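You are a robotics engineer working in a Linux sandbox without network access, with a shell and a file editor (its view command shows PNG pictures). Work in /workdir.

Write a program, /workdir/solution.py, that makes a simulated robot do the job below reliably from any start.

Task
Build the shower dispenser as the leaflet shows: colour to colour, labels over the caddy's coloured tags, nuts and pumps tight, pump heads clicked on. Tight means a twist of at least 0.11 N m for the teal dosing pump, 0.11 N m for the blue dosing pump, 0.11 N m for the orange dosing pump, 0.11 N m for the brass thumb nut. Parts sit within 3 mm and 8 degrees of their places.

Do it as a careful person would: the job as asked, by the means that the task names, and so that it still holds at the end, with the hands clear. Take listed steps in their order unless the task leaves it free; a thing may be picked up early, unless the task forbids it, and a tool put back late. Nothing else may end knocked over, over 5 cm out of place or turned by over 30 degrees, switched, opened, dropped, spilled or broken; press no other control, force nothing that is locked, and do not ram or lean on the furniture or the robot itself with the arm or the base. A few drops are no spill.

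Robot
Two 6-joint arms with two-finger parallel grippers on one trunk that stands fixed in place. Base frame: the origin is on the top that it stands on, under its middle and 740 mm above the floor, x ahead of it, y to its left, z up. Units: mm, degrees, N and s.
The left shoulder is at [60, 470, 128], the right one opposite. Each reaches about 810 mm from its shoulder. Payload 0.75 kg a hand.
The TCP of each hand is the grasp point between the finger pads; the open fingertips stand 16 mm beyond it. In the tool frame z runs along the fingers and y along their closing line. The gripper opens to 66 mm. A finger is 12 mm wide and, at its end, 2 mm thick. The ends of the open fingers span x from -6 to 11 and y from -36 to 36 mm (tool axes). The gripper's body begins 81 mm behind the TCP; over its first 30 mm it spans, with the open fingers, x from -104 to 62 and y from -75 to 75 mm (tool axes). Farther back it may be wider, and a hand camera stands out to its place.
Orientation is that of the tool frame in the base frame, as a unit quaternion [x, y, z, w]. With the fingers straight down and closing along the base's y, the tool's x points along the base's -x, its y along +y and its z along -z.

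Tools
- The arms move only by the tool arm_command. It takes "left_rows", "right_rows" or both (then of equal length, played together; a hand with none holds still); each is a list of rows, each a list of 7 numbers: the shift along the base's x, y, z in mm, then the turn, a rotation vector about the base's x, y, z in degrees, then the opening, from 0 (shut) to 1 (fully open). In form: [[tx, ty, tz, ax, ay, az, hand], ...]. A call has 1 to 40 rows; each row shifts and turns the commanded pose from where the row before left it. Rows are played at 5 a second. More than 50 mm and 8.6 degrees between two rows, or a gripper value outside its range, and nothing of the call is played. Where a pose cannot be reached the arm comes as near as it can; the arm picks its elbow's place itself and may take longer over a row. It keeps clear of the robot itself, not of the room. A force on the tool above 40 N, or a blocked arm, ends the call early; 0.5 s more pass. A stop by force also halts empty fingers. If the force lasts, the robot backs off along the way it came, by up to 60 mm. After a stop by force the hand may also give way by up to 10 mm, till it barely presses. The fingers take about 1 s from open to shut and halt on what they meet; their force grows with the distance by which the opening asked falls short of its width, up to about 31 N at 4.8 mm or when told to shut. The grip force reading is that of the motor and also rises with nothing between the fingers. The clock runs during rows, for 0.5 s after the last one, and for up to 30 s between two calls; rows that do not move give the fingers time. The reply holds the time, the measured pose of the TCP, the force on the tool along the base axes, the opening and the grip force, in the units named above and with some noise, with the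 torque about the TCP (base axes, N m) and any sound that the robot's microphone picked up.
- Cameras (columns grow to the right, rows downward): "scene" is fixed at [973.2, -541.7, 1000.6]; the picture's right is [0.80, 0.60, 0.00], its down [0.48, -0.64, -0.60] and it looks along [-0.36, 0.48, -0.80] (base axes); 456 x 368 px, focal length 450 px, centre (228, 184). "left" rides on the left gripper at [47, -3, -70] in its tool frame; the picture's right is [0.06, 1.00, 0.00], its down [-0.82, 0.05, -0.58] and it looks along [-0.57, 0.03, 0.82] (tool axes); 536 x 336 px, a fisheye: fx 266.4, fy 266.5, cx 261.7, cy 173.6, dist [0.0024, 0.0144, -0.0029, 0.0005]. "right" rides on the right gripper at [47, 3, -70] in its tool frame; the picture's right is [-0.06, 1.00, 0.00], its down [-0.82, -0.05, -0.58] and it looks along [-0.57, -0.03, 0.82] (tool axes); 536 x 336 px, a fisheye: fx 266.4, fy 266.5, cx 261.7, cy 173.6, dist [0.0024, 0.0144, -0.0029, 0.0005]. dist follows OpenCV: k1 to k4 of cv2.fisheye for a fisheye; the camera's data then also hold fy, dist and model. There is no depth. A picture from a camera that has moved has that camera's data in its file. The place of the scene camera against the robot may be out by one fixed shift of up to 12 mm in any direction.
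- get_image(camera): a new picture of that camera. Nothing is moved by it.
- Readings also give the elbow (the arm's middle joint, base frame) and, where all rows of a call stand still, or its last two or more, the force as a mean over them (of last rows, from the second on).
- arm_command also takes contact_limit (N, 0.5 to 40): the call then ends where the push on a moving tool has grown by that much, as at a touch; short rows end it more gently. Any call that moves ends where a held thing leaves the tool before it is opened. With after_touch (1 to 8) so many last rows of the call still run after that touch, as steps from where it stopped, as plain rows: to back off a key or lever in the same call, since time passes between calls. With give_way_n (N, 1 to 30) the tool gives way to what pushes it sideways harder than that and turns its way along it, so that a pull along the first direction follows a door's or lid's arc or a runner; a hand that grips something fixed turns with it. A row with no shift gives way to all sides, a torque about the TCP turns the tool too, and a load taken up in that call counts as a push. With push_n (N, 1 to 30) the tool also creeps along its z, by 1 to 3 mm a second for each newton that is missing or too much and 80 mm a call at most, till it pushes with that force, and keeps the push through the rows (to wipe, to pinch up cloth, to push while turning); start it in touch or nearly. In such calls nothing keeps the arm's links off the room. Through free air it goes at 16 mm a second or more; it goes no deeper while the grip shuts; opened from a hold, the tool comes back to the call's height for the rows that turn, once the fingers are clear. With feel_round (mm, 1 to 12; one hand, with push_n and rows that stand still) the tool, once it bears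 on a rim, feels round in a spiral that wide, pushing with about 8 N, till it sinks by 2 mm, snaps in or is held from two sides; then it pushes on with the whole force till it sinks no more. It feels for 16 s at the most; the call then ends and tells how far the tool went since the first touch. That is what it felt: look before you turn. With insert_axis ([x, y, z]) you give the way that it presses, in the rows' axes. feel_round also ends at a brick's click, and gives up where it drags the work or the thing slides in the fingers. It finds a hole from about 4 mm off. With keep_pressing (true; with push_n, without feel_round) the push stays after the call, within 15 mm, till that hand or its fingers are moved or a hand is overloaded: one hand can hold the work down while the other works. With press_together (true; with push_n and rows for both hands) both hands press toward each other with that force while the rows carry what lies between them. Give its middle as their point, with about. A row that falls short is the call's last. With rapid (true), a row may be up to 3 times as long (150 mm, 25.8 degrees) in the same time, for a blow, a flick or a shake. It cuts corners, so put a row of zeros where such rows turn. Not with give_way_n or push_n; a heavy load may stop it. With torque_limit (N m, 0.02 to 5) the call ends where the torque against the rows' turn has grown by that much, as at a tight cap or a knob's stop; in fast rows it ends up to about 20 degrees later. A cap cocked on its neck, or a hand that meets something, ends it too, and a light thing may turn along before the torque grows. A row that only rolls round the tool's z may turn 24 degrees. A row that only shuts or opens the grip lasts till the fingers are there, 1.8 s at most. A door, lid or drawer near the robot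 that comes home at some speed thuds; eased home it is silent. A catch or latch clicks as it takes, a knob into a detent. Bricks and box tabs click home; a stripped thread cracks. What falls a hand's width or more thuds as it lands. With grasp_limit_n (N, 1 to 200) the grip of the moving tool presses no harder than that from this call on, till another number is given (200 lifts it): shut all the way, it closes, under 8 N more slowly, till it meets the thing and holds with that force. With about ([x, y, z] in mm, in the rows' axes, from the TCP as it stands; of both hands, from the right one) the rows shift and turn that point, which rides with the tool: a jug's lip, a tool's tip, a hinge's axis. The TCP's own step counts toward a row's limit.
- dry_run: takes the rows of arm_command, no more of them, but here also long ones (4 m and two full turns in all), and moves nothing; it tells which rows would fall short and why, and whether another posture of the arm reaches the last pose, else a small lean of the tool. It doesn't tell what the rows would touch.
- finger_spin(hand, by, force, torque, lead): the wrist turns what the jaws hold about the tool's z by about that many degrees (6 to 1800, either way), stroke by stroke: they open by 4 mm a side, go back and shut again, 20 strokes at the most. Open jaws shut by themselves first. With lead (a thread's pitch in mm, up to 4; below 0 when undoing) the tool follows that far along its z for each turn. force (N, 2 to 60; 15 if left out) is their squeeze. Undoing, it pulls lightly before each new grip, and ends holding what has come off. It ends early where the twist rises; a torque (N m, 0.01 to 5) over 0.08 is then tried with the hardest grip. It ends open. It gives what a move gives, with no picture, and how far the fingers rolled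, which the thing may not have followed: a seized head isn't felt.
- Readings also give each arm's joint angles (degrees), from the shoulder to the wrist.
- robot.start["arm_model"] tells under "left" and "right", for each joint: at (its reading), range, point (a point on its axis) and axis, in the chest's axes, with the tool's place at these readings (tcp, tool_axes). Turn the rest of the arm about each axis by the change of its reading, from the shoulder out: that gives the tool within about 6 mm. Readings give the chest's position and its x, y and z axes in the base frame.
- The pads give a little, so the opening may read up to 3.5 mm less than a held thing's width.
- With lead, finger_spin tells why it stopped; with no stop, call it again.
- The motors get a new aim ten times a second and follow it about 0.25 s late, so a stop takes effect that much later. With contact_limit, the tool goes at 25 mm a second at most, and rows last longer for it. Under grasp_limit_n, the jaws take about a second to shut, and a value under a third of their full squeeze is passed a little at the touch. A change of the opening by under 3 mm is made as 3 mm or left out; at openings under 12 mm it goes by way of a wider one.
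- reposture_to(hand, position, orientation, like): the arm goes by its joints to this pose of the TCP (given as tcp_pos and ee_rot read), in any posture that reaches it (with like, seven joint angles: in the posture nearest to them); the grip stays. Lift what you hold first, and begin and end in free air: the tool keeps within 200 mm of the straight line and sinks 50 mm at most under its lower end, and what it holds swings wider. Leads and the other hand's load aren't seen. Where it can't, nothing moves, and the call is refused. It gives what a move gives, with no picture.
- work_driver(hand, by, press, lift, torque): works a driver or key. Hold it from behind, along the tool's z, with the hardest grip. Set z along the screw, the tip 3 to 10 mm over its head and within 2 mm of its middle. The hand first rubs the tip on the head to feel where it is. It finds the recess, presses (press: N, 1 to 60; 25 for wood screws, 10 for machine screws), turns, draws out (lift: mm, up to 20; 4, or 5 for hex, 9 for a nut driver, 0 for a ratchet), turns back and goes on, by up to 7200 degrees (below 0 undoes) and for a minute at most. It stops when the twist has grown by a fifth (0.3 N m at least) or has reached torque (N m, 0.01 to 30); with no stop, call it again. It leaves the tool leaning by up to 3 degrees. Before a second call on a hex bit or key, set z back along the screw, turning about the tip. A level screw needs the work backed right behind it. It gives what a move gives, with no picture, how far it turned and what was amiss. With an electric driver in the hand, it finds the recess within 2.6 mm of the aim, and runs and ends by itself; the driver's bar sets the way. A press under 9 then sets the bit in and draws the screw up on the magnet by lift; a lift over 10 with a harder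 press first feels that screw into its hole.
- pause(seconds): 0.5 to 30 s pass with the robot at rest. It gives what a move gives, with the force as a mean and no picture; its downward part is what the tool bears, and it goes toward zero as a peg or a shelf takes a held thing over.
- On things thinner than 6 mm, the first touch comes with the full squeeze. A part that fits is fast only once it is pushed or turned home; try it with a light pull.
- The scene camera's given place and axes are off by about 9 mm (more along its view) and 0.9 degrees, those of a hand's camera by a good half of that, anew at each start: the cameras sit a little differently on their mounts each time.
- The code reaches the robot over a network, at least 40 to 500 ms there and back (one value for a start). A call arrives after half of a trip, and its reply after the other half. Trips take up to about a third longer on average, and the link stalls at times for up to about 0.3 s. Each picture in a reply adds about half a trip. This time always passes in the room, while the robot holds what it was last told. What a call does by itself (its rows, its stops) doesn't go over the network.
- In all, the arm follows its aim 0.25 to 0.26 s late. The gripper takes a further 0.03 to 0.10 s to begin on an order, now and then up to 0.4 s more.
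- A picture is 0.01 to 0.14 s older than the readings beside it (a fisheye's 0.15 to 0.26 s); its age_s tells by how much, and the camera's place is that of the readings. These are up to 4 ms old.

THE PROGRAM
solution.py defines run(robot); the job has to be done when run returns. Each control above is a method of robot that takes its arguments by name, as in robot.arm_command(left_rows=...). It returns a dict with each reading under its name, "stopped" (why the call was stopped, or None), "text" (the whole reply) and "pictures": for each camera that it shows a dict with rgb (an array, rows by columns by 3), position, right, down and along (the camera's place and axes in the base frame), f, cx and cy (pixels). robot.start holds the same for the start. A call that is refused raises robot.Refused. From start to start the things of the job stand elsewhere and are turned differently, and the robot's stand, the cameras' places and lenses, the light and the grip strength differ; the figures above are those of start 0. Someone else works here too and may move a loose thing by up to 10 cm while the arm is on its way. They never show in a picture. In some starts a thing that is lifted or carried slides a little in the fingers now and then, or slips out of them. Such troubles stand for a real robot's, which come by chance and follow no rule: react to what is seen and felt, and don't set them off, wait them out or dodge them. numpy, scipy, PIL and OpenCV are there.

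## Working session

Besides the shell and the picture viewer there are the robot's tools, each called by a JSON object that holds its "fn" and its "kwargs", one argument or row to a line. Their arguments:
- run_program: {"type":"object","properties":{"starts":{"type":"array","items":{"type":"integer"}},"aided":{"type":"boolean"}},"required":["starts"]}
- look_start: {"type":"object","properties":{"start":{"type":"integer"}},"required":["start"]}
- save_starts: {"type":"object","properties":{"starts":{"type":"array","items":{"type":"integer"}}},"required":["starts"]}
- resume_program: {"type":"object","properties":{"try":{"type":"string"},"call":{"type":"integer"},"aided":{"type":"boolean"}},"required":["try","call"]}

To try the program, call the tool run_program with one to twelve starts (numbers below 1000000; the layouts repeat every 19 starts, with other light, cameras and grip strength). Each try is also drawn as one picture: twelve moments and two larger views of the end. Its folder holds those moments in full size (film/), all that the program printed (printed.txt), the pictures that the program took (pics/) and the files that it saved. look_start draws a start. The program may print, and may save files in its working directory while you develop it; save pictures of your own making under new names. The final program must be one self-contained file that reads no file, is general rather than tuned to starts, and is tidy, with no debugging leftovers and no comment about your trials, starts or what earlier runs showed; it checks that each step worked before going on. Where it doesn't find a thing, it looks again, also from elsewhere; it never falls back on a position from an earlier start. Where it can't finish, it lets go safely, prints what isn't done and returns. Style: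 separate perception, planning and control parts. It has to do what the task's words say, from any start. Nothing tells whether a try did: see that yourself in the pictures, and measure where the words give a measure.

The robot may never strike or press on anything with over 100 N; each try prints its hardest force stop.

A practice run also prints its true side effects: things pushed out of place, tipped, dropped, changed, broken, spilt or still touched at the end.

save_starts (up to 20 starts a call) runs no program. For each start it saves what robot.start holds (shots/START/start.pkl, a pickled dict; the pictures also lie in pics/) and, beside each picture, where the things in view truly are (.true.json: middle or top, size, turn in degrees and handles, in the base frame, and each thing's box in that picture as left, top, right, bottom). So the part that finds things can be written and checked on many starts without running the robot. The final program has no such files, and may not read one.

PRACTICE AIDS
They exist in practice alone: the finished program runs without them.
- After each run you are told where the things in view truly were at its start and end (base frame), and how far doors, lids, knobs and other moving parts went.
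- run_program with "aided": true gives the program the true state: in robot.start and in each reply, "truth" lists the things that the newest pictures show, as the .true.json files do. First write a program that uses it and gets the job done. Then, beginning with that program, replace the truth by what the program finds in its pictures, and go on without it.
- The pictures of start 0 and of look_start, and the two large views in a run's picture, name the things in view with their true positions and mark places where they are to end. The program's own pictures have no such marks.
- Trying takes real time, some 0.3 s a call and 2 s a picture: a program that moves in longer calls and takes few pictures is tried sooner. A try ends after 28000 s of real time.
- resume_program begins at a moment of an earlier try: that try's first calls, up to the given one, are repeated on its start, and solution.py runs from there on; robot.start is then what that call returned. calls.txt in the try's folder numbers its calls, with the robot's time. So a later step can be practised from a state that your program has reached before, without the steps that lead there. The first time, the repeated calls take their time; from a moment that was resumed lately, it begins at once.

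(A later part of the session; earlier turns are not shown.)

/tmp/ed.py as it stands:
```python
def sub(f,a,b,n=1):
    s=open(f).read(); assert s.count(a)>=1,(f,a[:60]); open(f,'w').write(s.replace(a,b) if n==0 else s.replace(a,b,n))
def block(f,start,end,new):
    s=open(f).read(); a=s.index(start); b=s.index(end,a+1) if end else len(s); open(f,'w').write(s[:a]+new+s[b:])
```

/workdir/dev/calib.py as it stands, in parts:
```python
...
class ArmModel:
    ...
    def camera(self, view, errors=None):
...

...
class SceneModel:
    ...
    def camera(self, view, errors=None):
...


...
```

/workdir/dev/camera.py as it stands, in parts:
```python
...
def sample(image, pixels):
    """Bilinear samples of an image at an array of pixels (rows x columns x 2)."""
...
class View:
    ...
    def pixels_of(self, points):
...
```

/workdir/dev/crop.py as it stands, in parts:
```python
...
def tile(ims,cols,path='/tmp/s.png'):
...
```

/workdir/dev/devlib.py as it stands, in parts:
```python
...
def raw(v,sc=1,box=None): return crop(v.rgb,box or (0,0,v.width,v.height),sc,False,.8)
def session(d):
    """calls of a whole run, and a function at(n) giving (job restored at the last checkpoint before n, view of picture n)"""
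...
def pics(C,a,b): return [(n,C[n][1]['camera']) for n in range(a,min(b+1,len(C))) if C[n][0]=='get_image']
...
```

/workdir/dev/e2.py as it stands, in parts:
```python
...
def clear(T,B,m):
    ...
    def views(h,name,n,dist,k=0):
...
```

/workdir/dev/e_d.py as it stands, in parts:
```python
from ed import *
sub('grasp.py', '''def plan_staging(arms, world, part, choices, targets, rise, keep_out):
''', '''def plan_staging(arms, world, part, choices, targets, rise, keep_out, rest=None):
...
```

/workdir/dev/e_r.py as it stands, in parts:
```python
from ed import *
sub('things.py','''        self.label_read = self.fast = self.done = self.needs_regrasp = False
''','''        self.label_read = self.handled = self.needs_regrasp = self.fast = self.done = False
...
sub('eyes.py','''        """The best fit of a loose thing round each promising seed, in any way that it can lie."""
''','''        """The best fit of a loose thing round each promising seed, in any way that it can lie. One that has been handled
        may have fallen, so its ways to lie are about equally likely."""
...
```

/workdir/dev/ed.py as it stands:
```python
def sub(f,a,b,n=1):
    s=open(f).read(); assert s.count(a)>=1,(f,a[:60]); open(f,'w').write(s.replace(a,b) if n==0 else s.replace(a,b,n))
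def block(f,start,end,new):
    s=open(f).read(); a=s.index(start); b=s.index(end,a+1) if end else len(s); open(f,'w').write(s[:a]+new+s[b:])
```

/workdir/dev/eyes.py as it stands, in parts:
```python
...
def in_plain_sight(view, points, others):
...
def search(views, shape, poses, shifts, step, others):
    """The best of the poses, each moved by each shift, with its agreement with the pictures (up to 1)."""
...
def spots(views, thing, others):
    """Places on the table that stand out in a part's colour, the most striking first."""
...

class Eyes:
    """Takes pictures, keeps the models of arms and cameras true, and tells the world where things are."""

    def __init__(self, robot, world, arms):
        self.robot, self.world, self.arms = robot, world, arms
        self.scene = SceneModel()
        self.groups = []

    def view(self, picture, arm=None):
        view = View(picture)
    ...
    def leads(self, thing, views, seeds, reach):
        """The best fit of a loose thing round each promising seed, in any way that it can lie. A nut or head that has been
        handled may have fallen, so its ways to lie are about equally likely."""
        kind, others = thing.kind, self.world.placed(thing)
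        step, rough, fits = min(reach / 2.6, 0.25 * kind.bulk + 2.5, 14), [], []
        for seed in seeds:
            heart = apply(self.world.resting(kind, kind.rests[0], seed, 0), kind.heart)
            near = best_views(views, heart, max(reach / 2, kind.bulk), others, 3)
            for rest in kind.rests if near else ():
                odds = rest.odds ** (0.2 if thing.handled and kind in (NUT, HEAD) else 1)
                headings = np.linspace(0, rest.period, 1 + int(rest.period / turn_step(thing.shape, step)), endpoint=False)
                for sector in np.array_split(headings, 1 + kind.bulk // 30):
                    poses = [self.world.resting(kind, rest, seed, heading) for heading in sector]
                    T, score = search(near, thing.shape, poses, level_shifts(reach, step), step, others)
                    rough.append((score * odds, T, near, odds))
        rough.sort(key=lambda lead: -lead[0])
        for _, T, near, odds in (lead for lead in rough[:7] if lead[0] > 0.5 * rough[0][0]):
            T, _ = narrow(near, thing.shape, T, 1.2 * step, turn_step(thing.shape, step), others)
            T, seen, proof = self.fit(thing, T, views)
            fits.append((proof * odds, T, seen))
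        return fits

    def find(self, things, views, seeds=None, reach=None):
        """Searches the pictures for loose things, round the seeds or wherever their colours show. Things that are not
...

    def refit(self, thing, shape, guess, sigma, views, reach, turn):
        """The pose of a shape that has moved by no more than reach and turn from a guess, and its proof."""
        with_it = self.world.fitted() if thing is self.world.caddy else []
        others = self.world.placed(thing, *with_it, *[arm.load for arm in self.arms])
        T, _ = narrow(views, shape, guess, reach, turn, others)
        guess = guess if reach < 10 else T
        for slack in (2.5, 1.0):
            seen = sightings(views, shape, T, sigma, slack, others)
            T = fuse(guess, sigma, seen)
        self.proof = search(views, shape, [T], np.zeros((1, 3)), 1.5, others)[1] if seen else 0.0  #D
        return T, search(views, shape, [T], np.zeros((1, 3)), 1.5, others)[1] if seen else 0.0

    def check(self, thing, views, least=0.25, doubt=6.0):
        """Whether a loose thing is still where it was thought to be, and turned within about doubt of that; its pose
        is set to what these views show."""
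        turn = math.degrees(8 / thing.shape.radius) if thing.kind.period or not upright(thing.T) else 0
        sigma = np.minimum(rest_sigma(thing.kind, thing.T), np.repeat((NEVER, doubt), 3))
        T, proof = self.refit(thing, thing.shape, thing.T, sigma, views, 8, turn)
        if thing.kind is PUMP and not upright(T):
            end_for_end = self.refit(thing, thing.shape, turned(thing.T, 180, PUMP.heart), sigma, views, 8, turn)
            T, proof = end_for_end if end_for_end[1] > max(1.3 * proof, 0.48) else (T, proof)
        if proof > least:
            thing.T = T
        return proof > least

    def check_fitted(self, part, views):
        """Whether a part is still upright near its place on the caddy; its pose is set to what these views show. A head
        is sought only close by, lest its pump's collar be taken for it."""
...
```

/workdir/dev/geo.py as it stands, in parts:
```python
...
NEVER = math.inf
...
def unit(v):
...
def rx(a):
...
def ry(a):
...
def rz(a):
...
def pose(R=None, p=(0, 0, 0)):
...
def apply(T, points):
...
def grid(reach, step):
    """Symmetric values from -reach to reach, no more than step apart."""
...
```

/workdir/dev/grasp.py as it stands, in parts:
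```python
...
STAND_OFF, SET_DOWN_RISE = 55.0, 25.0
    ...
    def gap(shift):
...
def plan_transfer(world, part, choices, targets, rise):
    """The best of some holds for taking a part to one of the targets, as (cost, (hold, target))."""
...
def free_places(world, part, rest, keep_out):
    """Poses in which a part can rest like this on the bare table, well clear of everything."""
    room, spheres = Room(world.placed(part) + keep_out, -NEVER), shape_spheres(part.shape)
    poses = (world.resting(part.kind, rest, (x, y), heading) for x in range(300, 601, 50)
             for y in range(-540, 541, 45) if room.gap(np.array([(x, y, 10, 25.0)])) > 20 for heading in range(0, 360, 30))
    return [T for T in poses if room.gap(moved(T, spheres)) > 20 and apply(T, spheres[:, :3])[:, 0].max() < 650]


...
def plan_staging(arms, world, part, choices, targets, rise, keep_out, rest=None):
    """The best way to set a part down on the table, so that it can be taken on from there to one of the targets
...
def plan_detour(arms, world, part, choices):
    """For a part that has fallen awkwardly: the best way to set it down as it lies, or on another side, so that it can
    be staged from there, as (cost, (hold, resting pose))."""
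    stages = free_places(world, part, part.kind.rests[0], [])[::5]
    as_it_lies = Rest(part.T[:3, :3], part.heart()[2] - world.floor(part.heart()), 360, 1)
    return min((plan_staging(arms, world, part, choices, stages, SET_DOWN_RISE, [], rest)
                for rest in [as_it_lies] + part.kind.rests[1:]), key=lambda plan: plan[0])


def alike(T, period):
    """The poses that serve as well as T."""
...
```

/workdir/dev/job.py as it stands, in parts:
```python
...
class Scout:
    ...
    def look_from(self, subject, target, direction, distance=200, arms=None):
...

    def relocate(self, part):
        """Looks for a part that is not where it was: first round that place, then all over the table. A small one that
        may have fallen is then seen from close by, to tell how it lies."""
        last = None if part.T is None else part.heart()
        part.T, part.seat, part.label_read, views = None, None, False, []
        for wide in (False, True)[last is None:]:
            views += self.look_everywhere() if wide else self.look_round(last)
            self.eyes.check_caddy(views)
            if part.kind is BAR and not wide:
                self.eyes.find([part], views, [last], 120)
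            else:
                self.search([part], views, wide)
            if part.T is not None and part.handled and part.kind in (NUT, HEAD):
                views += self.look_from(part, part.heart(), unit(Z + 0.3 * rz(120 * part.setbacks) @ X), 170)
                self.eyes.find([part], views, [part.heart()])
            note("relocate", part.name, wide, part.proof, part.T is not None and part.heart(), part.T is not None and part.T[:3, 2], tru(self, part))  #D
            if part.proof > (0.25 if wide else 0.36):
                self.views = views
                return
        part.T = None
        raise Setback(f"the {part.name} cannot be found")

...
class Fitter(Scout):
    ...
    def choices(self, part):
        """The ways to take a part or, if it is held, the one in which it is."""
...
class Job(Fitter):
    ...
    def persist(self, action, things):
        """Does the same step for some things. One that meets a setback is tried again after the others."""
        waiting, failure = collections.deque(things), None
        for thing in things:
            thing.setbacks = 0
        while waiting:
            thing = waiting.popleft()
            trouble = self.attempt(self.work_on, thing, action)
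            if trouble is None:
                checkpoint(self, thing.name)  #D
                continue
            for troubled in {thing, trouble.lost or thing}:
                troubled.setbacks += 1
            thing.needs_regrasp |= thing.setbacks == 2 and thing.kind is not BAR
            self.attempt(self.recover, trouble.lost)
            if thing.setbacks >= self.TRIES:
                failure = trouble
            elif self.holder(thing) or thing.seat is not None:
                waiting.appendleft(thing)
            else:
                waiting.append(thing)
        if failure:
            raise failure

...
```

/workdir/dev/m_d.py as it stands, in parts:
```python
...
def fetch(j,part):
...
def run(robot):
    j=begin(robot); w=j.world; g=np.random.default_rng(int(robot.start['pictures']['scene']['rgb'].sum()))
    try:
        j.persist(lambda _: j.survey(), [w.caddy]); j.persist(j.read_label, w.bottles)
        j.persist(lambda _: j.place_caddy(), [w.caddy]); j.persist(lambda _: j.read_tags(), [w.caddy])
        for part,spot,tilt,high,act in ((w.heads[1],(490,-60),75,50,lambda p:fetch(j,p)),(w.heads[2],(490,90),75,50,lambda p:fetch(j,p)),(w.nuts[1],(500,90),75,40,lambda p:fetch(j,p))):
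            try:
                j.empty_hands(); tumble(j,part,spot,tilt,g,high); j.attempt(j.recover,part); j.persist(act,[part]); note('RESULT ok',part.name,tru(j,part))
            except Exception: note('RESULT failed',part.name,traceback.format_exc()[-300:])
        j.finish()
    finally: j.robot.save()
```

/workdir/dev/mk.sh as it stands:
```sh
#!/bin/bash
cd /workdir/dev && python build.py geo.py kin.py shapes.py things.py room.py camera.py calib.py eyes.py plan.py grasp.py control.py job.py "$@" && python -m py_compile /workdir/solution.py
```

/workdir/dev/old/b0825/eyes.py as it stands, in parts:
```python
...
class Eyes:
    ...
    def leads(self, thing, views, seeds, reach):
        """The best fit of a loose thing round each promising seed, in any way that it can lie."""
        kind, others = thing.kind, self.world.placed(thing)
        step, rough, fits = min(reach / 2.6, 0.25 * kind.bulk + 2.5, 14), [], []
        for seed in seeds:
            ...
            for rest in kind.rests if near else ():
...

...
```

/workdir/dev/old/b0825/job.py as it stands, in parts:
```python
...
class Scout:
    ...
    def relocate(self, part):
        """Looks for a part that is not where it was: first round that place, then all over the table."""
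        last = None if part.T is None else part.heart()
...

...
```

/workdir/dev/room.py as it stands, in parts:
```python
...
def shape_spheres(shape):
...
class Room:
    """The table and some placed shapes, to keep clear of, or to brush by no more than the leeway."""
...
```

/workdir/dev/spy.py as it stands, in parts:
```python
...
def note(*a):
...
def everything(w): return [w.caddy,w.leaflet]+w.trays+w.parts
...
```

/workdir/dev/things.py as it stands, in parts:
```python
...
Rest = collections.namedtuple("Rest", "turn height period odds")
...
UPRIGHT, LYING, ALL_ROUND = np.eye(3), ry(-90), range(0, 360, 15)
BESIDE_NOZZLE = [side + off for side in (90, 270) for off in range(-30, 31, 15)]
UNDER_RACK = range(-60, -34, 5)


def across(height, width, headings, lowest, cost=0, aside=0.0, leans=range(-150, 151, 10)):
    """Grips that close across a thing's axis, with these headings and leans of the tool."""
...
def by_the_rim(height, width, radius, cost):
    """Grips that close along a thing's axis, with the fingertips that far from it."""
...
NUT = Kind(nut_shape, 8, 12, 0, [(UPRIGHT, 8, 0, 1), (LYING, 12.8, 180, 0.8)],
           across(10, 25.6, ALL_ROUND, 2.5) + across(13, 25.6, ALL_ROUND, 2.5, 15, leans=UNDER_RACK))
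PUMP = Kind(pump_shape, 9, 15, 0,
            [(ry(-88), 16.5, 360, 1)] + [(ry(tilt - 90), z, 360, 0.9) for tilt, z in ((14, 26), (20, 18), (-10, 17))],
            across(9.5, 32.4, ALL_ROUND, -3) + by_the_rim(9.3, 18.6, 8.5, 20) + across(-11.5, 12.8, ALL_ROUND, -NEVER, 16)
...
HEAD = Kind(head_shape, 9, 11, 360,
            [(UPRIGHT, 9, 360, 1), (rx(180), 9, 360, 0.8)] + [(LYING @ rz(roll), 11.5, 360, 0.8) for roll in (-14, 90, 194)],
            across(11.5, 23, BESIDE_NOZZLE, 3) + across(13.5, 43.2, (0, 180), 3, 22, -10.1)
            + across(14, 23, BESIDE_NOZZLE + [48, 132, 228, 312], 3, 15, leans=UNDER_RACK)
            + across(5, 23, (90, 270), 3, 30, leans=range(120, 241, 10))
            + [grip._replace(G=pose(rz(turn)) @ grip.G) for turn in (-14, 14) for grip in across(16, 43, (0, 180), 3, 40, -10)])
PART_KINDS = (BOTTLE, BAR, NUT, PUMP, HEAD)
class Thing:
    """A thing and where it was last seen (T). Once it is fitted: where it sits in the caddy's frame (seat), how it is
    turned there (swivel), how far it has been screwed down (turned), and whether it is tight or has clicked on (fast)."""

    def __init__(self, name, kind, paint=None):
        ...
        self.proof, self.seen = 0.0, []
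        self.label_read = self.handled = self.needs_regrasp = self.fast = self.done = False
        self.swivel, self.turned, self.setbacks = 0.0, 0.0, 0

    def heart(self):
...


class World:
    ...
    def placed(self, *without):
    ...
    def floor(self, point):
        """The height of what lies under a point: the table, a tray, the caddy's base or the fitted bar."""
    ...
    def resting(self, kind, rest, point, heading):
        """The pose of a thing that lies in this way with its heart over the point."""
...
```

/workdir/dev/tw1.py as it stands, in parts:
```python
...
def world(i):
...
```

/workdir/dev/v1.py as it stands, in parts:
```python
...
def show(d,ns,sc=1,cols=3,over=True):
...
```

```bash
cd /workdir/dev && cat > e_r2.py <<'E'
from ed import *
sub('things.py','''self.label_read = self.handled = self.needs_regrasp''','''self.label_read = self.handled = self.tumbled = self.needs_regrasp''',1)
sub('things.py','''    """A thing and where it was last seen (T). Once it is fitted: where it sits in the caddy's frame (seat), how it is
    turned there (swivel), how far it has been screwed down (turned), and whether it is tight or has clicked on (fast)."""
''','''    """A thing and where it was last seen (T). A nut or head that got lost after it was handled may lie any way up
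    (tumbled). Once a thing is fitted: where it sits in the caddy's frame (seat), how it is turned there (swivel), how
    far it has been screwed down (turned), and whether it is tight or has clicked on (fast)."""
''',1)
sub('things.py','''UNDER_RACK = range(-60, -34, 5)
''','''UNDER_RACK, FROM_BELOW = range(-60, -34, 5), range(120, 241, 10)
''',1)
sub('things.py','''2.5, 15, leans=UNDER_RACK))
''','''2.5, 15, leans=UNDER_RACK)
           + across(5, 25.6, ALL_ROUND, 0, 30, leans=FROM_BELOW) + by_the_rim(8, 16, -3, 30))
''',1)
sub('things.py','''            + across(5, 23, (90, 270), 3, 30, leans=range(120, 241, 10))
''','''            + across(5, 23, BESIDE_NOZZLE, 0, 30, leans=FROM_BELOW) + by_the_rim(9, 18, -3, 45)
''',1)
sub('eyes.py','''One that has been handled''','''xx''',0) if 0 else None
sub('eyes.py','''in any way that it can lie. A nut or head that has been
        handled may have fallen, so its ways to lie are about equally likely."""''','''in any way that it can lie."""''',1)
sub('eyes.py','''(0.2 if thing.handled and kind in (NUT, HEAD) else 1)''','''(0.2 if thing.tumbled else 1)''',1)
sub('eyes.py','''class Eyes:
''','''def bore_shows(view, end):
    """Whether there is a dark hole in the middle of a face that lies in the xy plane of the pose end."""
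    points = apply(end, np.stack(np.meshgrid(grid(6, 0.75), grid(6, 0.75), [0]), -1)[:, :, 0])
    light = cv2.GaussianBlur(sample(view.rgb, view.pixels_of(points)).max(2), (0, 0), 1.5)
    note("bore", light[3:-3, 3:-3].min() / np.median(light))  #D
    return light[3:-3, 3:-3].min() < 0.62 * np.median(light)


class Eyes:
''',1)
sub('eyes.py','''    def refit(self, thing, shape''','''    def read_bore(self, part, view):
        """Turns a nut or head end for end if the end that a close picture shows is not the one that it was taken for."""
        facing, top = unit(view.camera[:3, 3] - part.heart()) @ part.T[:3, 2], pose(ry(180), 2 * part.kind.heart)
        end = part.T @ top if facing > 0 else part.T
        if abs(facing) > 0.35 and in_plain_sight(view, apply(end, 7 * np.array([X, -X, Y, -Y])), self.world.placed(part)).all():
            part.T = part.T @ top if bore_shows(view, end) == (facing > 0) else part.T

    def refit(self, thing, shape''',1)
sub('eyes.py','''        if proof > least:
            thing.T = T
        return proof > least
''','''        if proof > least:
            thing.T = T
            if thing.tumbled:
                self.read_bore(thing, views[0])
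        return proof > least
''',1)
sub('job.py','''first round that place, then all over the table. A small one that
        may have fallen is then seen from close by, to tell how it lies."""''','''first round that place, then all over the table."""''',1)
sub('job.py','''            if part.T is not None and part.handled and part.kind in (NUT, HEAD):
                views += self.look_from(part, part.heart(), unit(Z + 0.3 * rz(120 * part.setbacks) @ X), 170)
                self.eyes.find([part], views, [part.heart()])
''','''            if part.T is not None and part.tumbled:
                self.look_closer(part, views)
''',1)
sub('job.py','''        part.T, part.seat, part.label_read, views = None, None, False, []
''','''        part.T, part.seat, part.label_read, views = None, None, False, []
        part.tumbled = part.handled and part.kind in (NUT, HEAD)
''',1)
sub('job.py','''    def relocate(self, part):
''','''    def look_closer(self, part, views):
        """Sees from close by which way up a part lies that these views show."""
        for view in self.look_from(part, part.heart(), unit(Z + 0.3 * rz(120 * part.setbacks) @ X), 170):
            self.eyes.find([part], views + [view], [part.heart()])
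            if part.T is not None:
                self.eyes.check(part, [view])

    def relocate(self, part):
''',1)
sub('job.py','''thing.setbacks >= self.TRIES:''','''thing.setbacks >= self.TRIES + 4 * thing.tumbled:''',1)
sub('grasp.py','''    be staged from there, as (cost, (hold, resting pose))."""
    stages = free_places(world, part, part.kind.rests[0], [])[::5]
    as_it_lies = Rest(part.T[:3, :3], part.heart()[2] - world.floor(part.heart()), 360, 1)
''','''    be staged from there, as (cost, (hold, resting pose)). One that is upside down is first tipped over on to its side."""
    as_it_lies = Rest(part.T[:3, :3], part.heart()[2] - world.floor(part.heart()), 360, 1)
    if part.T[2, 2] < -0.7:
        tipped = free_places(world, part, Rest(ry(-105) @ rz(90), part.kind.bulk + 3.5, 360, 1), [])
        direct = plan_transfer(world, part, choices, tipped, SET_DOWN_RISE)
        return direct if direct[1] else plan_staging(arms, world, part, choices, tipped[::5], SET_DOWN_RISE, [], as_it_lies)
    stages = free_places(world, part, part.kind.rests[0], [])[::5]
''',1)
E
python e_r2.py; grep -n -A14 "^def cheapest" plan.py room.py geo.py | cut -d- -f3-; grep -n -A22 "^def restore" spy.py; grep -n "def note" *.py | head
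```

```text
plan.py:30:def cheapest(options, surcharge):
    return (ranked(options, surcharge, 1) or [(NEVER, None)])[0]


def rises(arm, q):
    """Ways up from a posture, as (cost, waypoints): straight, leaning the tool outward or drawing it in where the arm
    runs out of reach; after a step to one side; or from the shoulder alone."""
    T, ways = arm.model.tool(q), [(0, [q])]
    outward = unit((T[:3, 3] - SHOULDER[arm.side]) * (1, 1, 0))
    for give in (np.r_[0, 0, 0, 3 * np.cross(outward, Z)], np.r_[-10 * outward, 0, 0, 0]):
        way, given = [q], 0
        for height in range(30, 241, 30):
            for given in range(given, 16):
                higher = arm.model.rough_joints(stepped(shifted(T, height * Z), given * give))
                if within_limits(higher, 2) and higher[2] > min(q[2], 32) - 3:
41:def restore(robot,S):
42-    j=Job.__new__(Job); j.robot=robot; j.world=w=World(); j.views=[]; j.sweeps=0; j.arms=[]
43-    for t,d in zip(everything(w),S['things']): t.__dict__.update(d); t.fast|=d.get('clicked',False)
44-    w.socket=S['socket']
45-    for side,d in zip(SIDES,S['arms']):
46-        a=Arm.__new__(Arm); a.robot=robot; a.side=side; a.model=ArmModel(side,d['mount']); a.model.errors=d['errors']
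47-        a.strain=d.get('strain',np.zeros(6)); a.taken=Taken(*d['taken']) if d.get('taken') else d['grip'] is not None and Taken(d['grip'],False,d['width']) or None; a.heard=''; a.force=np.zeros(3); a.slack,a.opening,a.grip,a.q,a.width=d['slack'],d['opening'],d['grip'],d['q'],d['width']; a.load=([t for t in everything(w) if t.name==d['load']]+[None])[0]; a.beside=Room([(w.leaflet.shape,w.leaflet.T)] if w.leaflet.T is not None else []); j.arms.append(a)
48-    j.eyes=Eyes(robot,w,j.arms); j.eyes.scene.errors=S['scene']
49-    return j
50-def begin(robot,ck=None):
51-    j=Job(Spy(robot)) if ck is None else restore(Spy(robot,ck[1]),pickle.load(open(f'/workdir/runs/{ck[0]}/ck_{ck[1]}.pkl','rb')))
52-    j.robot.job=j
53-    return j
54-
55-def rel(j,word,fresh=True):
56-    """truth of things in the true caddy frame"""
57-    if fresh: j.robot.get_image(camera='scene')
58-    c=j.robot.truth('caddy')[0]; C=pose(rz(c[2]),(c[1][0],c[1][1],0))
59-    if C[:3,0]@j.world.caddy.T[:3,0]<0: C=C@pose(rz(180))
60-    return ' | '.join(f"{n} {apply(inv(C),p).round(1)} yaw {wrap(y-azimuth(C[:,0])):.1f} tilt {t}" for n,p,y,t in j.robot.truth(word) or [] if length(apply(inv(C),p)[:2]/(140,45))<1)+f' || caddy {np.round(c[1][:2],1)} {c[2]}'
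61-builtins.rel=rel
62-
63-TRUE={'locking bar':'locking bar','first nut':'brass thumb nut','second nut':'brass thumb nut','caddy':'dispenser caddy'}
control.py:86:    def note_lag(self, lag, run):
spy.py:6:def note(*a):
```

```bash
cd /workdir/dev && cat > t_b.py <<'E'
from devlib import *
import sys,re,builtins,eyes
R=[]
builtins.note=lambda *a: R.append(a[1]) if a[0]=='bore' else None
for run in sys.argv[1:]:
    C,at=session(run); out=[]
    for line in open(f'/workdir/runs/{run}/log.txt'):
        m=re.match(r'#(\d+) seen (\w+ nut|\w+ pump head) \w+ True',line)
        if not m: continue
        n=[k for k,cam in pics(C,int(m[1])-2,int(m[1])) if cam!='scene'][-1]; j,v=at(n)
        part=next(p for p in j.world.parts if p.name==m[2])
        if part.T is None: continue
        part.tumbled=True; z=part.T[:3,2].copy(); R.clear(); ok=j.eyes.check(part,[v],0.18)
        out.append(f"{n}{m[2][-3:]}:{R[0]:.2f}"+('FLIP' if z@part.T[:3,2]<0 else '') if R else f'{n}:-')
    print(run,' '.join(out),flush=True)
E
(python t_b.py 039_start1996 039_start2001 039_start2003 039_start2006 040_start2017 040_start2018 040_start2019 046_start3007 046_start3008 046_start3010 047_start3007 047_start3008 047_start3010 > /tmp/o1.txt 2>&1 &)
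cat > t_ud.py <<'E'
from devlib import *
g=np.random.default_rng(1)
for run,n,name in (('047_start3007',86,'blue pump head'),('047_start3008',110,'blue pump head'),('047_start3010',180,'orange pump head')):
    C,at=session(run); n=pics(C,n-9,n)
    j,_=at(n[0][0]); V=[at(k,j)[1] for k,_ in n]; w=j.world
    part=next(p for p in w.parts if p.name==name); part.tumbled=True; j.search([part],V); print(run,part.heart(),part.T[:3,2])
    def tr(part):
        t=time.time(); ch=j.choices(part); c,p=plan_detour(j.arms,w,part,ch) if ch else (NEVER,None)
        print('  ',part.name,part.heart(),len(ch),round(c,1),p and (p[0].arm.side,apply(p[1],part.kind.heart),p[1][:3,2]),round(time.time()-t,1),flush=True)
    tr(part)
    for k in range(4):
        p=(part,w.nuts[0])[k%2]; T0=p.T; p.T=w.resting(p.kind,Rest(rx(180),p.kind.heart[2],360,1),(g.uniform(440,620),g.uniform(-120,120)),g.uniform(0,360)); tr(p); p.T=T0
E
python t_ud.py; sleep 5; cat /tmp/o1.txt
```

```text
047_start3007 [576.3 -55.1   7.9] [ 0.  0. -1.]
   blue pump head [576.3 -55.1   7.9] 12 88.1 ('right', array([450. ,   0. ,   7.9]), array([-0.,  0., -1.])) 6.1
   blue pump head [532.1 108.1   9. ] 33 44.0 ('left', array([300. , 315. ,  14.5]), array([-0. , -1. , -0.3])) 2.3
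   first nut [610.8 -45.2   8. ] 4 73.4 ('right', array([ 300. , -540. ,   15.5]), array([ 0.8,  0.5, -0.3])) 1.3
   blue pump head [589.  -21.8   9. ] 5 92.4 ('right', array([500., -90.,   9.]), array([-0.,  0., -1.])) 6.1
   first nut [445.   60.8   8. ] 103 46.3 ('right', array([ 300. , -540. ,   15.5]), array([-0. , -1. , -0.3])) 7.1
047_start3008 [462.1 -29.2   7.9] [-0.  0. -1.]
   blue pump head [462.1 -29.2   7.9] 52 45.4 ('left', array([300. , 360. ,  14.5]), array([-0. , -1. , -0.3])) 2.8
   blue pump head [499.4  69.2   9. ] 37 41.3 ('left', array([450. ,   0. ,  14.5]), array([-0.5, -0.8, -0.3])) 0.5
   first nut [521.6 -87.8   8. ] 64 46.9 ('right', array([ 300. , -540. ,   15.5]), array([-1. ,  0. , -0.3])) 6.6
   blue pump head [476.6 -57.    9. ] 34 82.3 ('right', array([450., -90.,   9.]), array([ 0., -0., -1.])) 7.7
   first nut [490.5  -3.6   8. ] 41 44.8 ('left', array([300. , 360. ,  15.5]), array([ 0.8,  0.5, -0.3])) 1.0
047_start3010 [559.4 126.9   8.3] [ 0. -0. -1.]
   orange pump head [559.4 126.9   8.3] 25 84.8 ('left', array([500. , 135. ,   8.3]), array([ 0., -0., -1.])) 7.7
   orange pump head [613.1  53.9   9. ] 9 88.4 ('left', array([450.,   0.,   9.]), array([ 0.,  0., -1.])) 6.2
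   first nut [489.8 -81.4   8. ] 87 61.3 ('left', array([300. , 225. ,  15.5]), array([-0. , -1. , -0.3])) 10.1
   orange pump head [532.9 -92.2   9. ] 23 84.6 ('right', array([450.,   0.,   9.]), array([-0., -0., -1.])) 7.9
   first nut [579.8  27.1   8. ] 14 inf None 2.7
039_start1996 233nut:0.95 331nut:0.89 665ead:0.99 694ead:0.99 726ead:1.00
039_start2001 231nut:1.00 332nut:0.94 674ead:0.98 705ead:1.00 719ead:0.99 751ead:1.00
039_start2003 264nut:0.98 359nut:0.97 684ead:0.99 700ead:0.98 734ead:0.97 747ead:0.97 775ead:1.00
039_start2006 202nut:0.95 300nut:0.98 613ead:0.99 645ead:0.97 680ead:1.00
040_start2017 200nut:0.94 319nut:0.95 625ead:0.98 676ead:0.99 709ead:1.00
040_start2018 214nut:0.90 332nut:0.97 669ead:0.98 696ead:1.00 765ead:0.99 809ead:0.99
040_start2019 212nut:0.96 312nut:0.95 622ead:1.00 636ead:0.99 665ead:0.99 710ead:0.99
046_start3007 157ead:0.98 177ead:0.21FLIP 196nut:0.97 251:- 269nut:0.88
046_start3008 158ead:0.86 180ead:0.34FLIP 194ead:0.14FLIP 212nut:0.96 235nut:0.33 250nut:0.99
046_start3010 137ead:0.98 217nut:0.87 249nut:0.73 277nut:0.77 294nut:0.89
047_start3007 66ead:0.98 146nut:0.92 168nut:0.98FLIP 186nut:0.97FLIP 204nut:0.96FLIP 222nut:0.97FLIP 240nut:0.97FLIP
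047_start3008 90ead:1.00 170ead:0.98 192ead:0.77FLIP 206:- 221ead:0.93 240nut:0.94 263nut:0.11FLIP 340nut:0.30FLIP
047_start3010 68ead:0.99 149ead:1.00 226nut:0.96 251nut:0.95FLIP 267nut:0.12FLIP
```

```bash
cd /workdir/dev && python - <<'E'
from ed import *
sub('eyes.py','''def bore_shows(view, end):
    """Whether there is a dark hole in the middle of a face that lies in the xy plane of the pose end."""''','''def middle_light(view, end):
    """How light the middle of a face is against the rest of it. The face lies in the xy plane of the pose end."""''',1)
sub('eyes.py','''    return light[3:-3, 3:-3].min() < 0.62 * np.median(light)
''','''    return light[3:-3, 3:-3].min() / (np.median(light) + 1e-6)
''',1)
sub('eyes.py','''            part.T = part.T @ top if bore_shows(view, end) == (facing > 0) else part.T
''','''            light = middle_light(view, end)
            part.T = part.T @ top if (light < 0.55 if facing > 0 else light > 0.85) else part.T
''',1)
sub('eyes.py','''"""Turns a nut or head end for end if the end that a close picture shows is not the one that it was taken for."""''','''"""Turns the frame of a nut or head end for end if a close picture shows the dark bore on top, or none underneath."""''',1)
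E
python - <<'E'
from devlib import *
C,at=session('047_start3008'); P=pics(C,272,287); print(P)
j,_=at(P[0][0]); ims=[]
for n,c in P:
    v=at(n,j)[1]; print(n,c,v.camera[:3,3],v.pixels_of(np.array([[323.,-537,8]]))); ims.append(raw(v,.7))
tile(ims,3)
V=[at(n,j)[1] for n,c in P if n>278]; part=j.world.nuts[1]; part.T=None
print(spots(V,part,j.world.placed()))
E
```

```text
[(273, 'right'), (277, 'right'), (279, 'scene'), (281, 'right'), (283, 'right'), (285, 'right'), (286, 'scene')]
273 right [ 257.7 -537.5  114.9] [[271.2 158.3]]
277 right [ 248.9 -533.   145.1] [[269.7 127. ]]
279 scene [902.6 591.9 854.9] [[169.2  95. ]]
281 right [ 180.9 -499.5  295.4] [[271.3 109.9]]
283 right [ 169.  -500.7  287.4] [[272.   98.1]]
285 right [ 205.8 -506.3  302.9] [[251.3 114.4]]
286 scene [902.6 591.9 854.9] [[169.2  95. ]]
[array([ 300., -180.,   10.]), array([684., 404.,  10.]), array([632., 468.,  10.]), array([692., 316.,  10.]), array([492., 460.,  10.]), array([ 472., -512.,   10.]), array([ 436., -592.,   10.]), array([256., 208.,  10.]), array([444., 600.,  10.]), array([308., 268.,  10.]), array([348., 428.,  10.]), array([660., 196.,  10.]), array([ 220., -588.,   10.]), array([392., 600.,  10.]), array([580., 472.,  10.]), array([692., 104.,  10.]), array([324., 600.,  10.]), array([ 660., -288.,   10.]), array([ 368., -468.,   10.]), array([ 664., -580.,   10.]), array([692., 192.,  10.]), array([696., 228.,  10.]), array([ 308., -536.,   10.]), array([280., 592.,  10.]), array([ 360., -588.,   10.]), array([ 344., -408.,   10.]), array([ 540., -496.,   10.]), array([ 668., -460.,   10.]), array([ 544., -584.,   10.]), array([ 692., -224.,   10.]), array([696., -72.,  10.]), array([416., 464.,  10.]), array([ 200., -492.,   10.])]
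```

View /tmp/s.png

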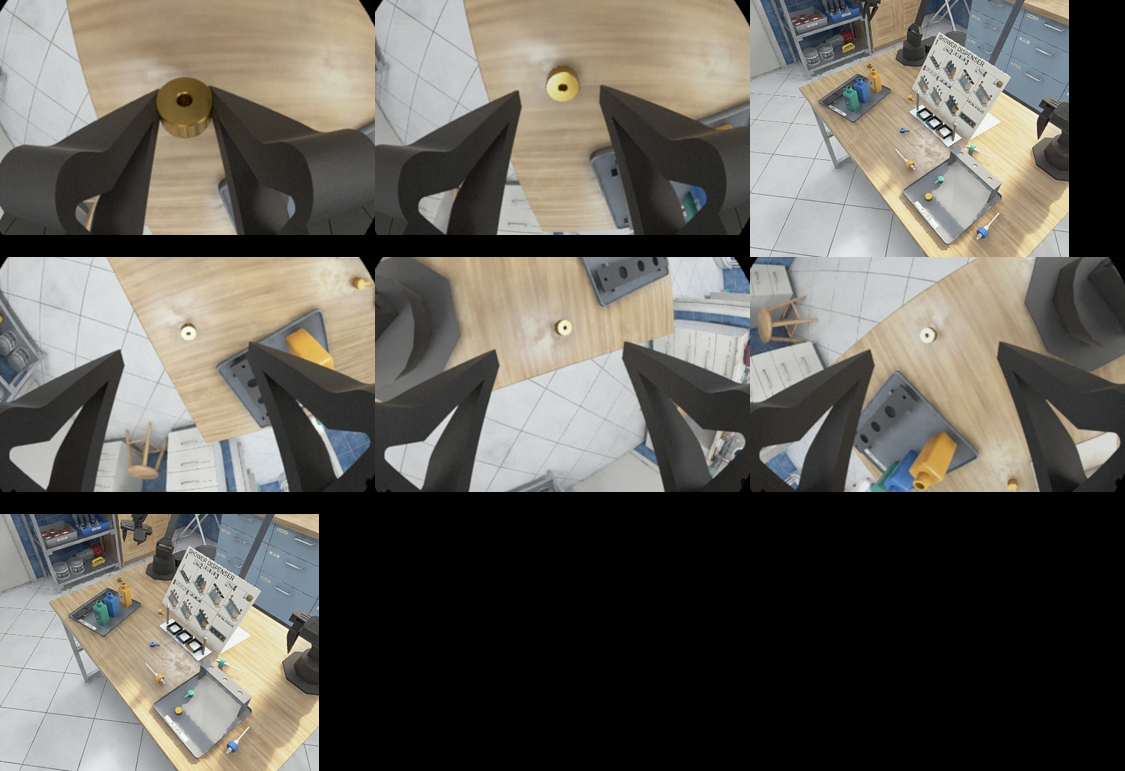

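```bash
cd /workdir/dev && python - <<'E'
from devlib import *
C,at=session('047_start3008'); P=pics(C,279,285)
j,_=at(P[0][0]); V=[at(n,j)[1] for n,c in P]; part=j.world.nuts[1]; part.T=None; part.tumbled=True
j.eyes.find([part],V,[(300,-540,8)],25); print(part.proof,part.T is not None and (part.heart(),part.T[:3,2]))
j,v=at(277); part=j.world.nuts[1]; print(part.heart(), j.eyes.check(part,[v]), j.eyes.proof)
j.eyes.find([part],V+[v],[(300,-540,8)],25); print(part.proof,part.T is not None and (part.heart(),part.T[:3,2]))
E
grep -n "HUES *=" camera.py
```

```text
0.0 False
[ 300.  -540.    15.3] False 0.0
0.33720983847333996 (array([ 318.4, -538.6,    8.5]), array([-0., -0.,  1.]))
6:HUES = {"teal": unit((-0.93, -0.21)), "blue": unit((-0.6, 0.47)), "orange": unit((0.25, -1.0)), "brass": unit((0.25, -1.0))}
```

```bash
cd /workdir/dev && python - <<'E'
from ed import *
sub('grasp.py','''    """Poses in which a part can rest like this on the bare table, well clear of everything."""
    room, spheres = Room(world.placed(part) + keep_out, -NEVER), shape_spheres(part.shape)
''','''    """Poses in which a part can rest like this on the bare table, well clear of everything and, if it may roll, of the
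    table's ends."""
    room, spheres = Room(world.placed(part) + keep_out, -NEVER), shape_spheres(part.shape)
    far = 405 if part.tumbled and abs(rest.turn[2, 2]) < 0.9 else 540
''',1)
sub('grasp.py','for y in range(-540, 541, 45) if room.gap(np.array([(x, y, 10, 25.0)])) > 20 for heading in range(0, 360, 30))','for y in range(-far, far + 1, 45) if room.gap(np.array([(x, y, 10, 25.0)])) > 20 for heading in range(0, 360, 30))',1)
sub('grasp.py','''        direct = plan_transfer(world, part, choices, tipped, SET_DOWN_RISE)
        return direct if direct[1] else plan_staging(arms, world, part, choices, tipped[::5], SET_DOWN_RISE, [], as_it_lies)
''','''        direct = plan_transfer(world, part, choices, tipped, SET_DOWN_RISE)
        some = [rolled for T in tipped[::5] for rolled in alike(T, part.kind.period)]
        return direct if direct[1] else plan_staging(arms, world, part, choices, some, SET_DOWN_RISE, [], as_it_lies)
''',1)
sub('t_ud.py','T0=p.T;','T0=p.T; p.tumbled=True;',1)
sub('m_d.py','''(w.heads[2],(490,90),75,50,lambda p:fetch(j,p)),''','''(w.nuts[0],(480,-40),110,45,lambda p:fetch(j,p)),''',1)
E
time python t_ud.py; ./mk.sh spy.py m_d.py
```

```text
047_start3007 [576.3 -55.1   7.9] [ 0.  0. -1.]
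   blue pump head [576.3 -55.1   7.9] 12 88.1 ('right', array([450. ,   0. ,   7.9]), array([-0.,  0., -1.])) 3.5
   blue pump head [532.1 108.1   9. ] 33 44.0 ('left', array([300. , 315. ,  14.5]), array([-0. , -1. , -0.3])) 1.3
   first nut [610.8 -45.2   8. ] 4 73.4 ('right', array([ 300. , -405. ,   15.5]), array([ 0.5,  0.8, -0.3])) 0.9
   blue pump head [589.  -21.8   9. ] 5 92.4 ('right', array([500., -90.,   9.]), array([-0.,  0., -1.])) 3.6
   first nut [445.   60.8   8. ] 103 46.3 ('right', array([ 300. , -405. ,   15.5]), array([ 0.5, -0.8, -0.3])) 3.9
047_start3008 [462.1 -29.2   7.9] [-0.  0. -1.]
   blue pump head [462.1 -29.2   7.9] 52 45.4 ('left', array([300. , 360. ,  14.5]), array([-0. , -1. , -0.3])) 1.9
   blue pump head [499.4  69.2   9. ] 37 41.3 ('left', array([450. ,   0. ,  14.5]), array([-0.5, -0.8, -0.3])) 0.4
   first nut [521.6 -87.8   8. ] 64 46.9 ('right', array([ 300. , -405. ,   15.5]), array([ 0. ,  1. , -0.3])) 4.5
   blue pump head [476.6 -57.    9. ] 34 82.3 ('right', array([450., -90.,   9.]), array([ 0., -0., -1.])) 4.9
   first nut [490.5  -3.6   8. ] 41 44.8 ('left', array([300. , 360. ,  15.5]), array([ 0.8,  0.5, -0.3])) 0.7
047_start3010 [559.4 126.9   8.3] [ 0. -0. -1.]
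   orange pump head [559.4 126.9   8.3] 25 84.8 ('left', array([500. , 135. ,   8.3]), array([ 0., -0., -1.])) 4.5
   orange pump head [613.1  53.9   9. ] 9 88.4 ('left', array([450.,   0.,   9.]), array([ 0.,  0., -1.])) 3.7
   first nut [489.8 -81.4   8. ] 87 61.3 ('left', array([300. , 225. ,  15.5]), array([-0. , -1. , -0.3])) 5.8
   orange pump head [532.9 -92.2   9. ] 23 84.6 ('right', array([450.,   0.,   9.]), array([-0., -0., -1.])) 4.6
   first nut [579.8  27.1   8. ] 14 91.3 ('left', array([550.,  45.,   8.]), array([-0., -0., -1.])) 4.8
real	0m55.636s
user	0m55.624s
sys	0m0.152s
```

{"fn": "run_program", "kwargs": {
  "starts": [3007,3008,3010],
  "aided": true
}}

```text
start 3007: the program ran to its end; ended at 620 s after 243 calls; force stops 0; side effects: none; picture: runs/048_start3007/film.png
truly, at the start (base frame, mm): dispenser caddy middle [489.0, -8.0, 64.0], turned 99.0 degrees; teal pump bottle middle [600.0, -311.0, 65.0], turned 93.0 degrees; blue pump bottle middle [503.0, -314.0, 65.0], turned -174.0 degrees; orange pump bottle middle [437.0, -319.0, 65.0], turned 93.0 degrees; locking bar middle [537.0, -434.0, 19.0], turned -177.0 degrees; teal dosing pump middle [560.0, 438.0, 19.0], turned 79.0 degrees; teal pump head middle [484.0, 258.0, 13.0], turned 75.0 degrees; blue dosing pump middle [370.0, 410.0, 19.0], turned -162.0 degrees; blue pump head middle [455.0, 337.0, 13.0], turned -48.0 degrees; orange dosing pump middle [584.0, 215.0, 20.0], turned 151.0 degrees; orange pump head middle [498.0, 418.0, 13.0], turned 166.0 degrees; brass thumb nut middle [558.0, 264.0, 12.0], turned 75.0 degrees; brass thumb nut middle [579.0, 342.0, 12.0], turned 75.0 degrees; dispenser leaflet middle [204.0, 15.0, 133.0], turned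 89.0 degrees; pump parts tray middle [496.0, 323.0, 49.0], turned 75.0 degrees; pump bottle tray middle [533.0, -364.0, 8.0], turned 93.0 degrees
truly, at the end (base frame, mm): dispenser caddy middle [363.0, 25.0, 64.0], turned 90.0 degrees; teal pump bottle middle [600.0, -311.0, 65.0], turned 93.0 degrees; blue pump bottle middle [503.0, -314.0, 65.0], turned -174.0 degrees; orange pump bottle middle [437.0, -319.0, 65.0], turned 93.0 degrees; locking bar middle [537.0, -434.0, 19.0], turned -177.0 degrees; teal dosing pump middle [560.0, 438.0, 20.0], turned 126.0 degrees; teal pump head middle [484.0, 258.0, 13.0], turned 75.0 degrees; blue dosing pump middle [371.0, 410.0, 20.0], turned -151.0 degrees; blue pump head middle [299.0, 435.0, 9.0], turned 0.0 degrees; orange dosing pump middle [584.0, 215.0, 20.0], turned 151.0 degrees; orange pump head middle [498.0, 418.0, 13.0], turned 166.0 degrees; brass thumb nut middle [302.0, 536.0, 8.0], turned -47.0 degrees; brass thumb nut middle [296.0, -403.0, 13.0], turned 144.0 degrees; pump parts tray middle [496.0, 323.0, 49.0], turned 75.0 degrees; pump bottle tray middle [533.0, -364.0, 8.0], turned 93.0 degrees
Setback: there is no way to take the blue pump head to its place.
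Setback: there is no way to take the second nut to its place.
Not done: teal bottle, blue bottle, orange bottle, locking bar, teal pump, blue pump, orange pump, teal pump head, blue pump head, orange pump head, first nut, second nut.

start 3008: the program ran to its end; ended at 694 s after 280 calls; force stops 0; side effects: none; picture: runs/048_start3008/film.png
truly, at the start (base frame, mm): dispenser caddy middle [462.0, -5.0, 64.0], turned 104.0 degrees; teal pump bottle middle [565.0, -292.0, 65.0], turned 107.0 degrees; blue pump bottle middle [499.0, -313.0, 65.0], turned 25.0 degrees; orange pump bottle middle [408.0, -339.0, 65.0], turned 107.0 degrees; locking bar middle [533.0, -427.0, 19.0], turned -163.0 degrees; teal dosing pump middle [332.0, 174.0, 15.0], turned 108.0 degrees; teal pump head middle [515.0, 254.0, 13.0], turned 90.0 degrees; blue dosing pump middle [499.0, 475.0, 15.0], turned -174.0 degrees; blue pump head middle [501.0, 314.0, 13.0], turned 143.0 degrees; orange dosing pump middle [459.0, 143.0, 15.0], turned 1.0 degrees; orange pump head middle [536.0, 411.0, 13.0], turned 90.0 degrees; brass thumb nut middle [585.0, 280.0, 12.0], turned 90.0 degrees; brass thumb nut middle [585.0, 360.0, 12.0], turned 90.0 degrees; pump parts tray middle [510.0, 320.0, 49.0], turned 90.0 degrees; dispenser leaflet middle [171.0, -22.0, 133.0], turned 87.0 degrees; pump bottle tray middle [513.0, -360.0, 8.0], turned 107.0 degrees
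truly, at the end (base frame, mm): dispenser caddy middle [346.0, 35.0, 64.0], turned 90.0 degrees; teal pump bottle middle [565.0, -292.0, 65.0], turned 107.0 degrees; blue pump bottle middle [499.0, -313.0, 65.0], turned 25.0 degrees; orange pump bottle middle [408.0, -339.0, 65.0], turned 107.0 degrees; locking bar middle [533.0, -427.0, 19.0], turned -163.0 degrees; teal dosing pump middle [327.0, 386.0, 15.0], turned 60.0 degrees; teal pump head middle [515.0, 254.0, 13.0], turned 90.0 degrees; blue dosing pump middle [499.0, 475.0, 15.0], turned -174.0 degrees; blue pump head middle [306.0, -550.0, 9.0], turned 0.0 degrees; orange dosing pump middle [556.0, 99.0, 15.0], turned 90.0 degrees; orange pump head middle [536.0, 411.0, 13.0], turned 90.0 degrees; brass thumb nut middle [306.0, 267.0, 8.0], turned -138.0 degrees; brass thumb nut middle [451.0, 87.0, 13.0], turned 89.0 degrees; pump parts tray middle [510.0, 320.0, 49.0], turned 90.0 degrees; pump bottle tray middle [513.0, -360.0, 8.0], turned 107.0 degrees
Setback: the blue pump head did not stay where it was put.
Setback: the right arm cannot reach that far.
Setback: the second nut lies the other way round.
Not done: teal bottle, blue bottle, orange bottle, locking bar, teal pump, blue pump, orange pump, teal pump head, blue pump head, orange pump head, first nut, second nut.

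start 3010: the program ran to its end; ended at 539 s after 207 calls; force stops 0; side effects: none; picture: runs/048_start3010/film.png
truly, at the start (base frame, mm): dispenser caddy middle [449.0, -5.0, 64.0], turned 77.0 degrees; teal pump bottle middle [612.0, -295.0, 65.0], turned 82.0 degrees; blue pump bottle middle [531.0, -284.0, 65.0], turned 82.0 degrees; orange pump bottle middle [450.0, -272.0, 65.0], turned 82.0 degrees; locking bar middle [526.0, -404.0, 19.0], turned 172.0 degrees; teal dosing pump middle [684.0, 80.0, 15.0], turned 77.0 degrees; teal pump head middle [530.0, 260.0, 13.0], turned 92.0 degrees; blue dosing pump middle [653.0, 395.0, 19.0], turned -25.0 degrees; blue pump head middle [474.0, 358.0, 13.0], turned -18.0 degrees; orange dosing pump middle [538.0, 449.0, 15.0], turned 44.0 degrees; orange pump head middle [525.0, 392.0, 13.0], turned 92.0 degrees; brass thumb nut middle [598.0, 288.0, 12.0], turned 92.0 degrees; brass thumb nut middle [596.0, 368.0, 12.0], turned 92.0 degrees; pump parts tray middle [522.0, 326.0, 49.0], turned 92.0 degrees; pump bottle tray middle [536.0, -335.0, 8.0], turned 82.0 degrees; dispenser leaflet middle [191.0, -53.0, 133.0], turned 97.0 degrees
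truly, at the end (base frame, mm): dispenser caddy middle [356.0, 30.0, 64.0], turned 90.0 degrees; teal pump bottle middle [612.0, -295.0, 65.0], turned 82.0 degrees; blue pump bottle middle [531.0, -284.0, 65.0], turned 82.0 degrees; orange pump bottle middle [450.0, -272.0, 65.0], turned 82.0 degrees; locking bar middle [526.0, -404.0, 19.0], turned 172.0 degrees; teal dosing pump middle [684.0, 80.0, 15.0], turned 77.0 degrees; teal pump head middle [530.0, 260.0, 13.0], turned 92.0 degrees; blue dosing pump middle [652.0, 396.0, 20.0], turned -103.0 degrees; blue pump head middle [302.0, 218.0, 9.0], turned -90.0 degrees; orange dosing pump middle [538.0, 449.0, 15.0], turned 44.0 degrees; orange pump head middle [525.0, 392.0, 13.0], turned 92.0 degrees; brass thumb nut middle [301.0, 316.0, 8.0], turned 33.0 degrees; brass thumb nut middle [296.0, 403.0, 13.0], turned -175.0 degrees; pump parts tray middle [522.0, 326.0, 49.0], turned 92.0 degrees; pump bottle tray middle [536.0, -335.0, 8.0], turned 82.0 degrees
Setback: the blue pump head did not stay where it was put.
Setback: the second nut lies the other way round.
Not done: teal bottle, blue bottle, orange bottle, locking bar, teal pump, blue pump, orange pump, teal pump head, blue pump head, orange pump head, first nut, second nut.
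```

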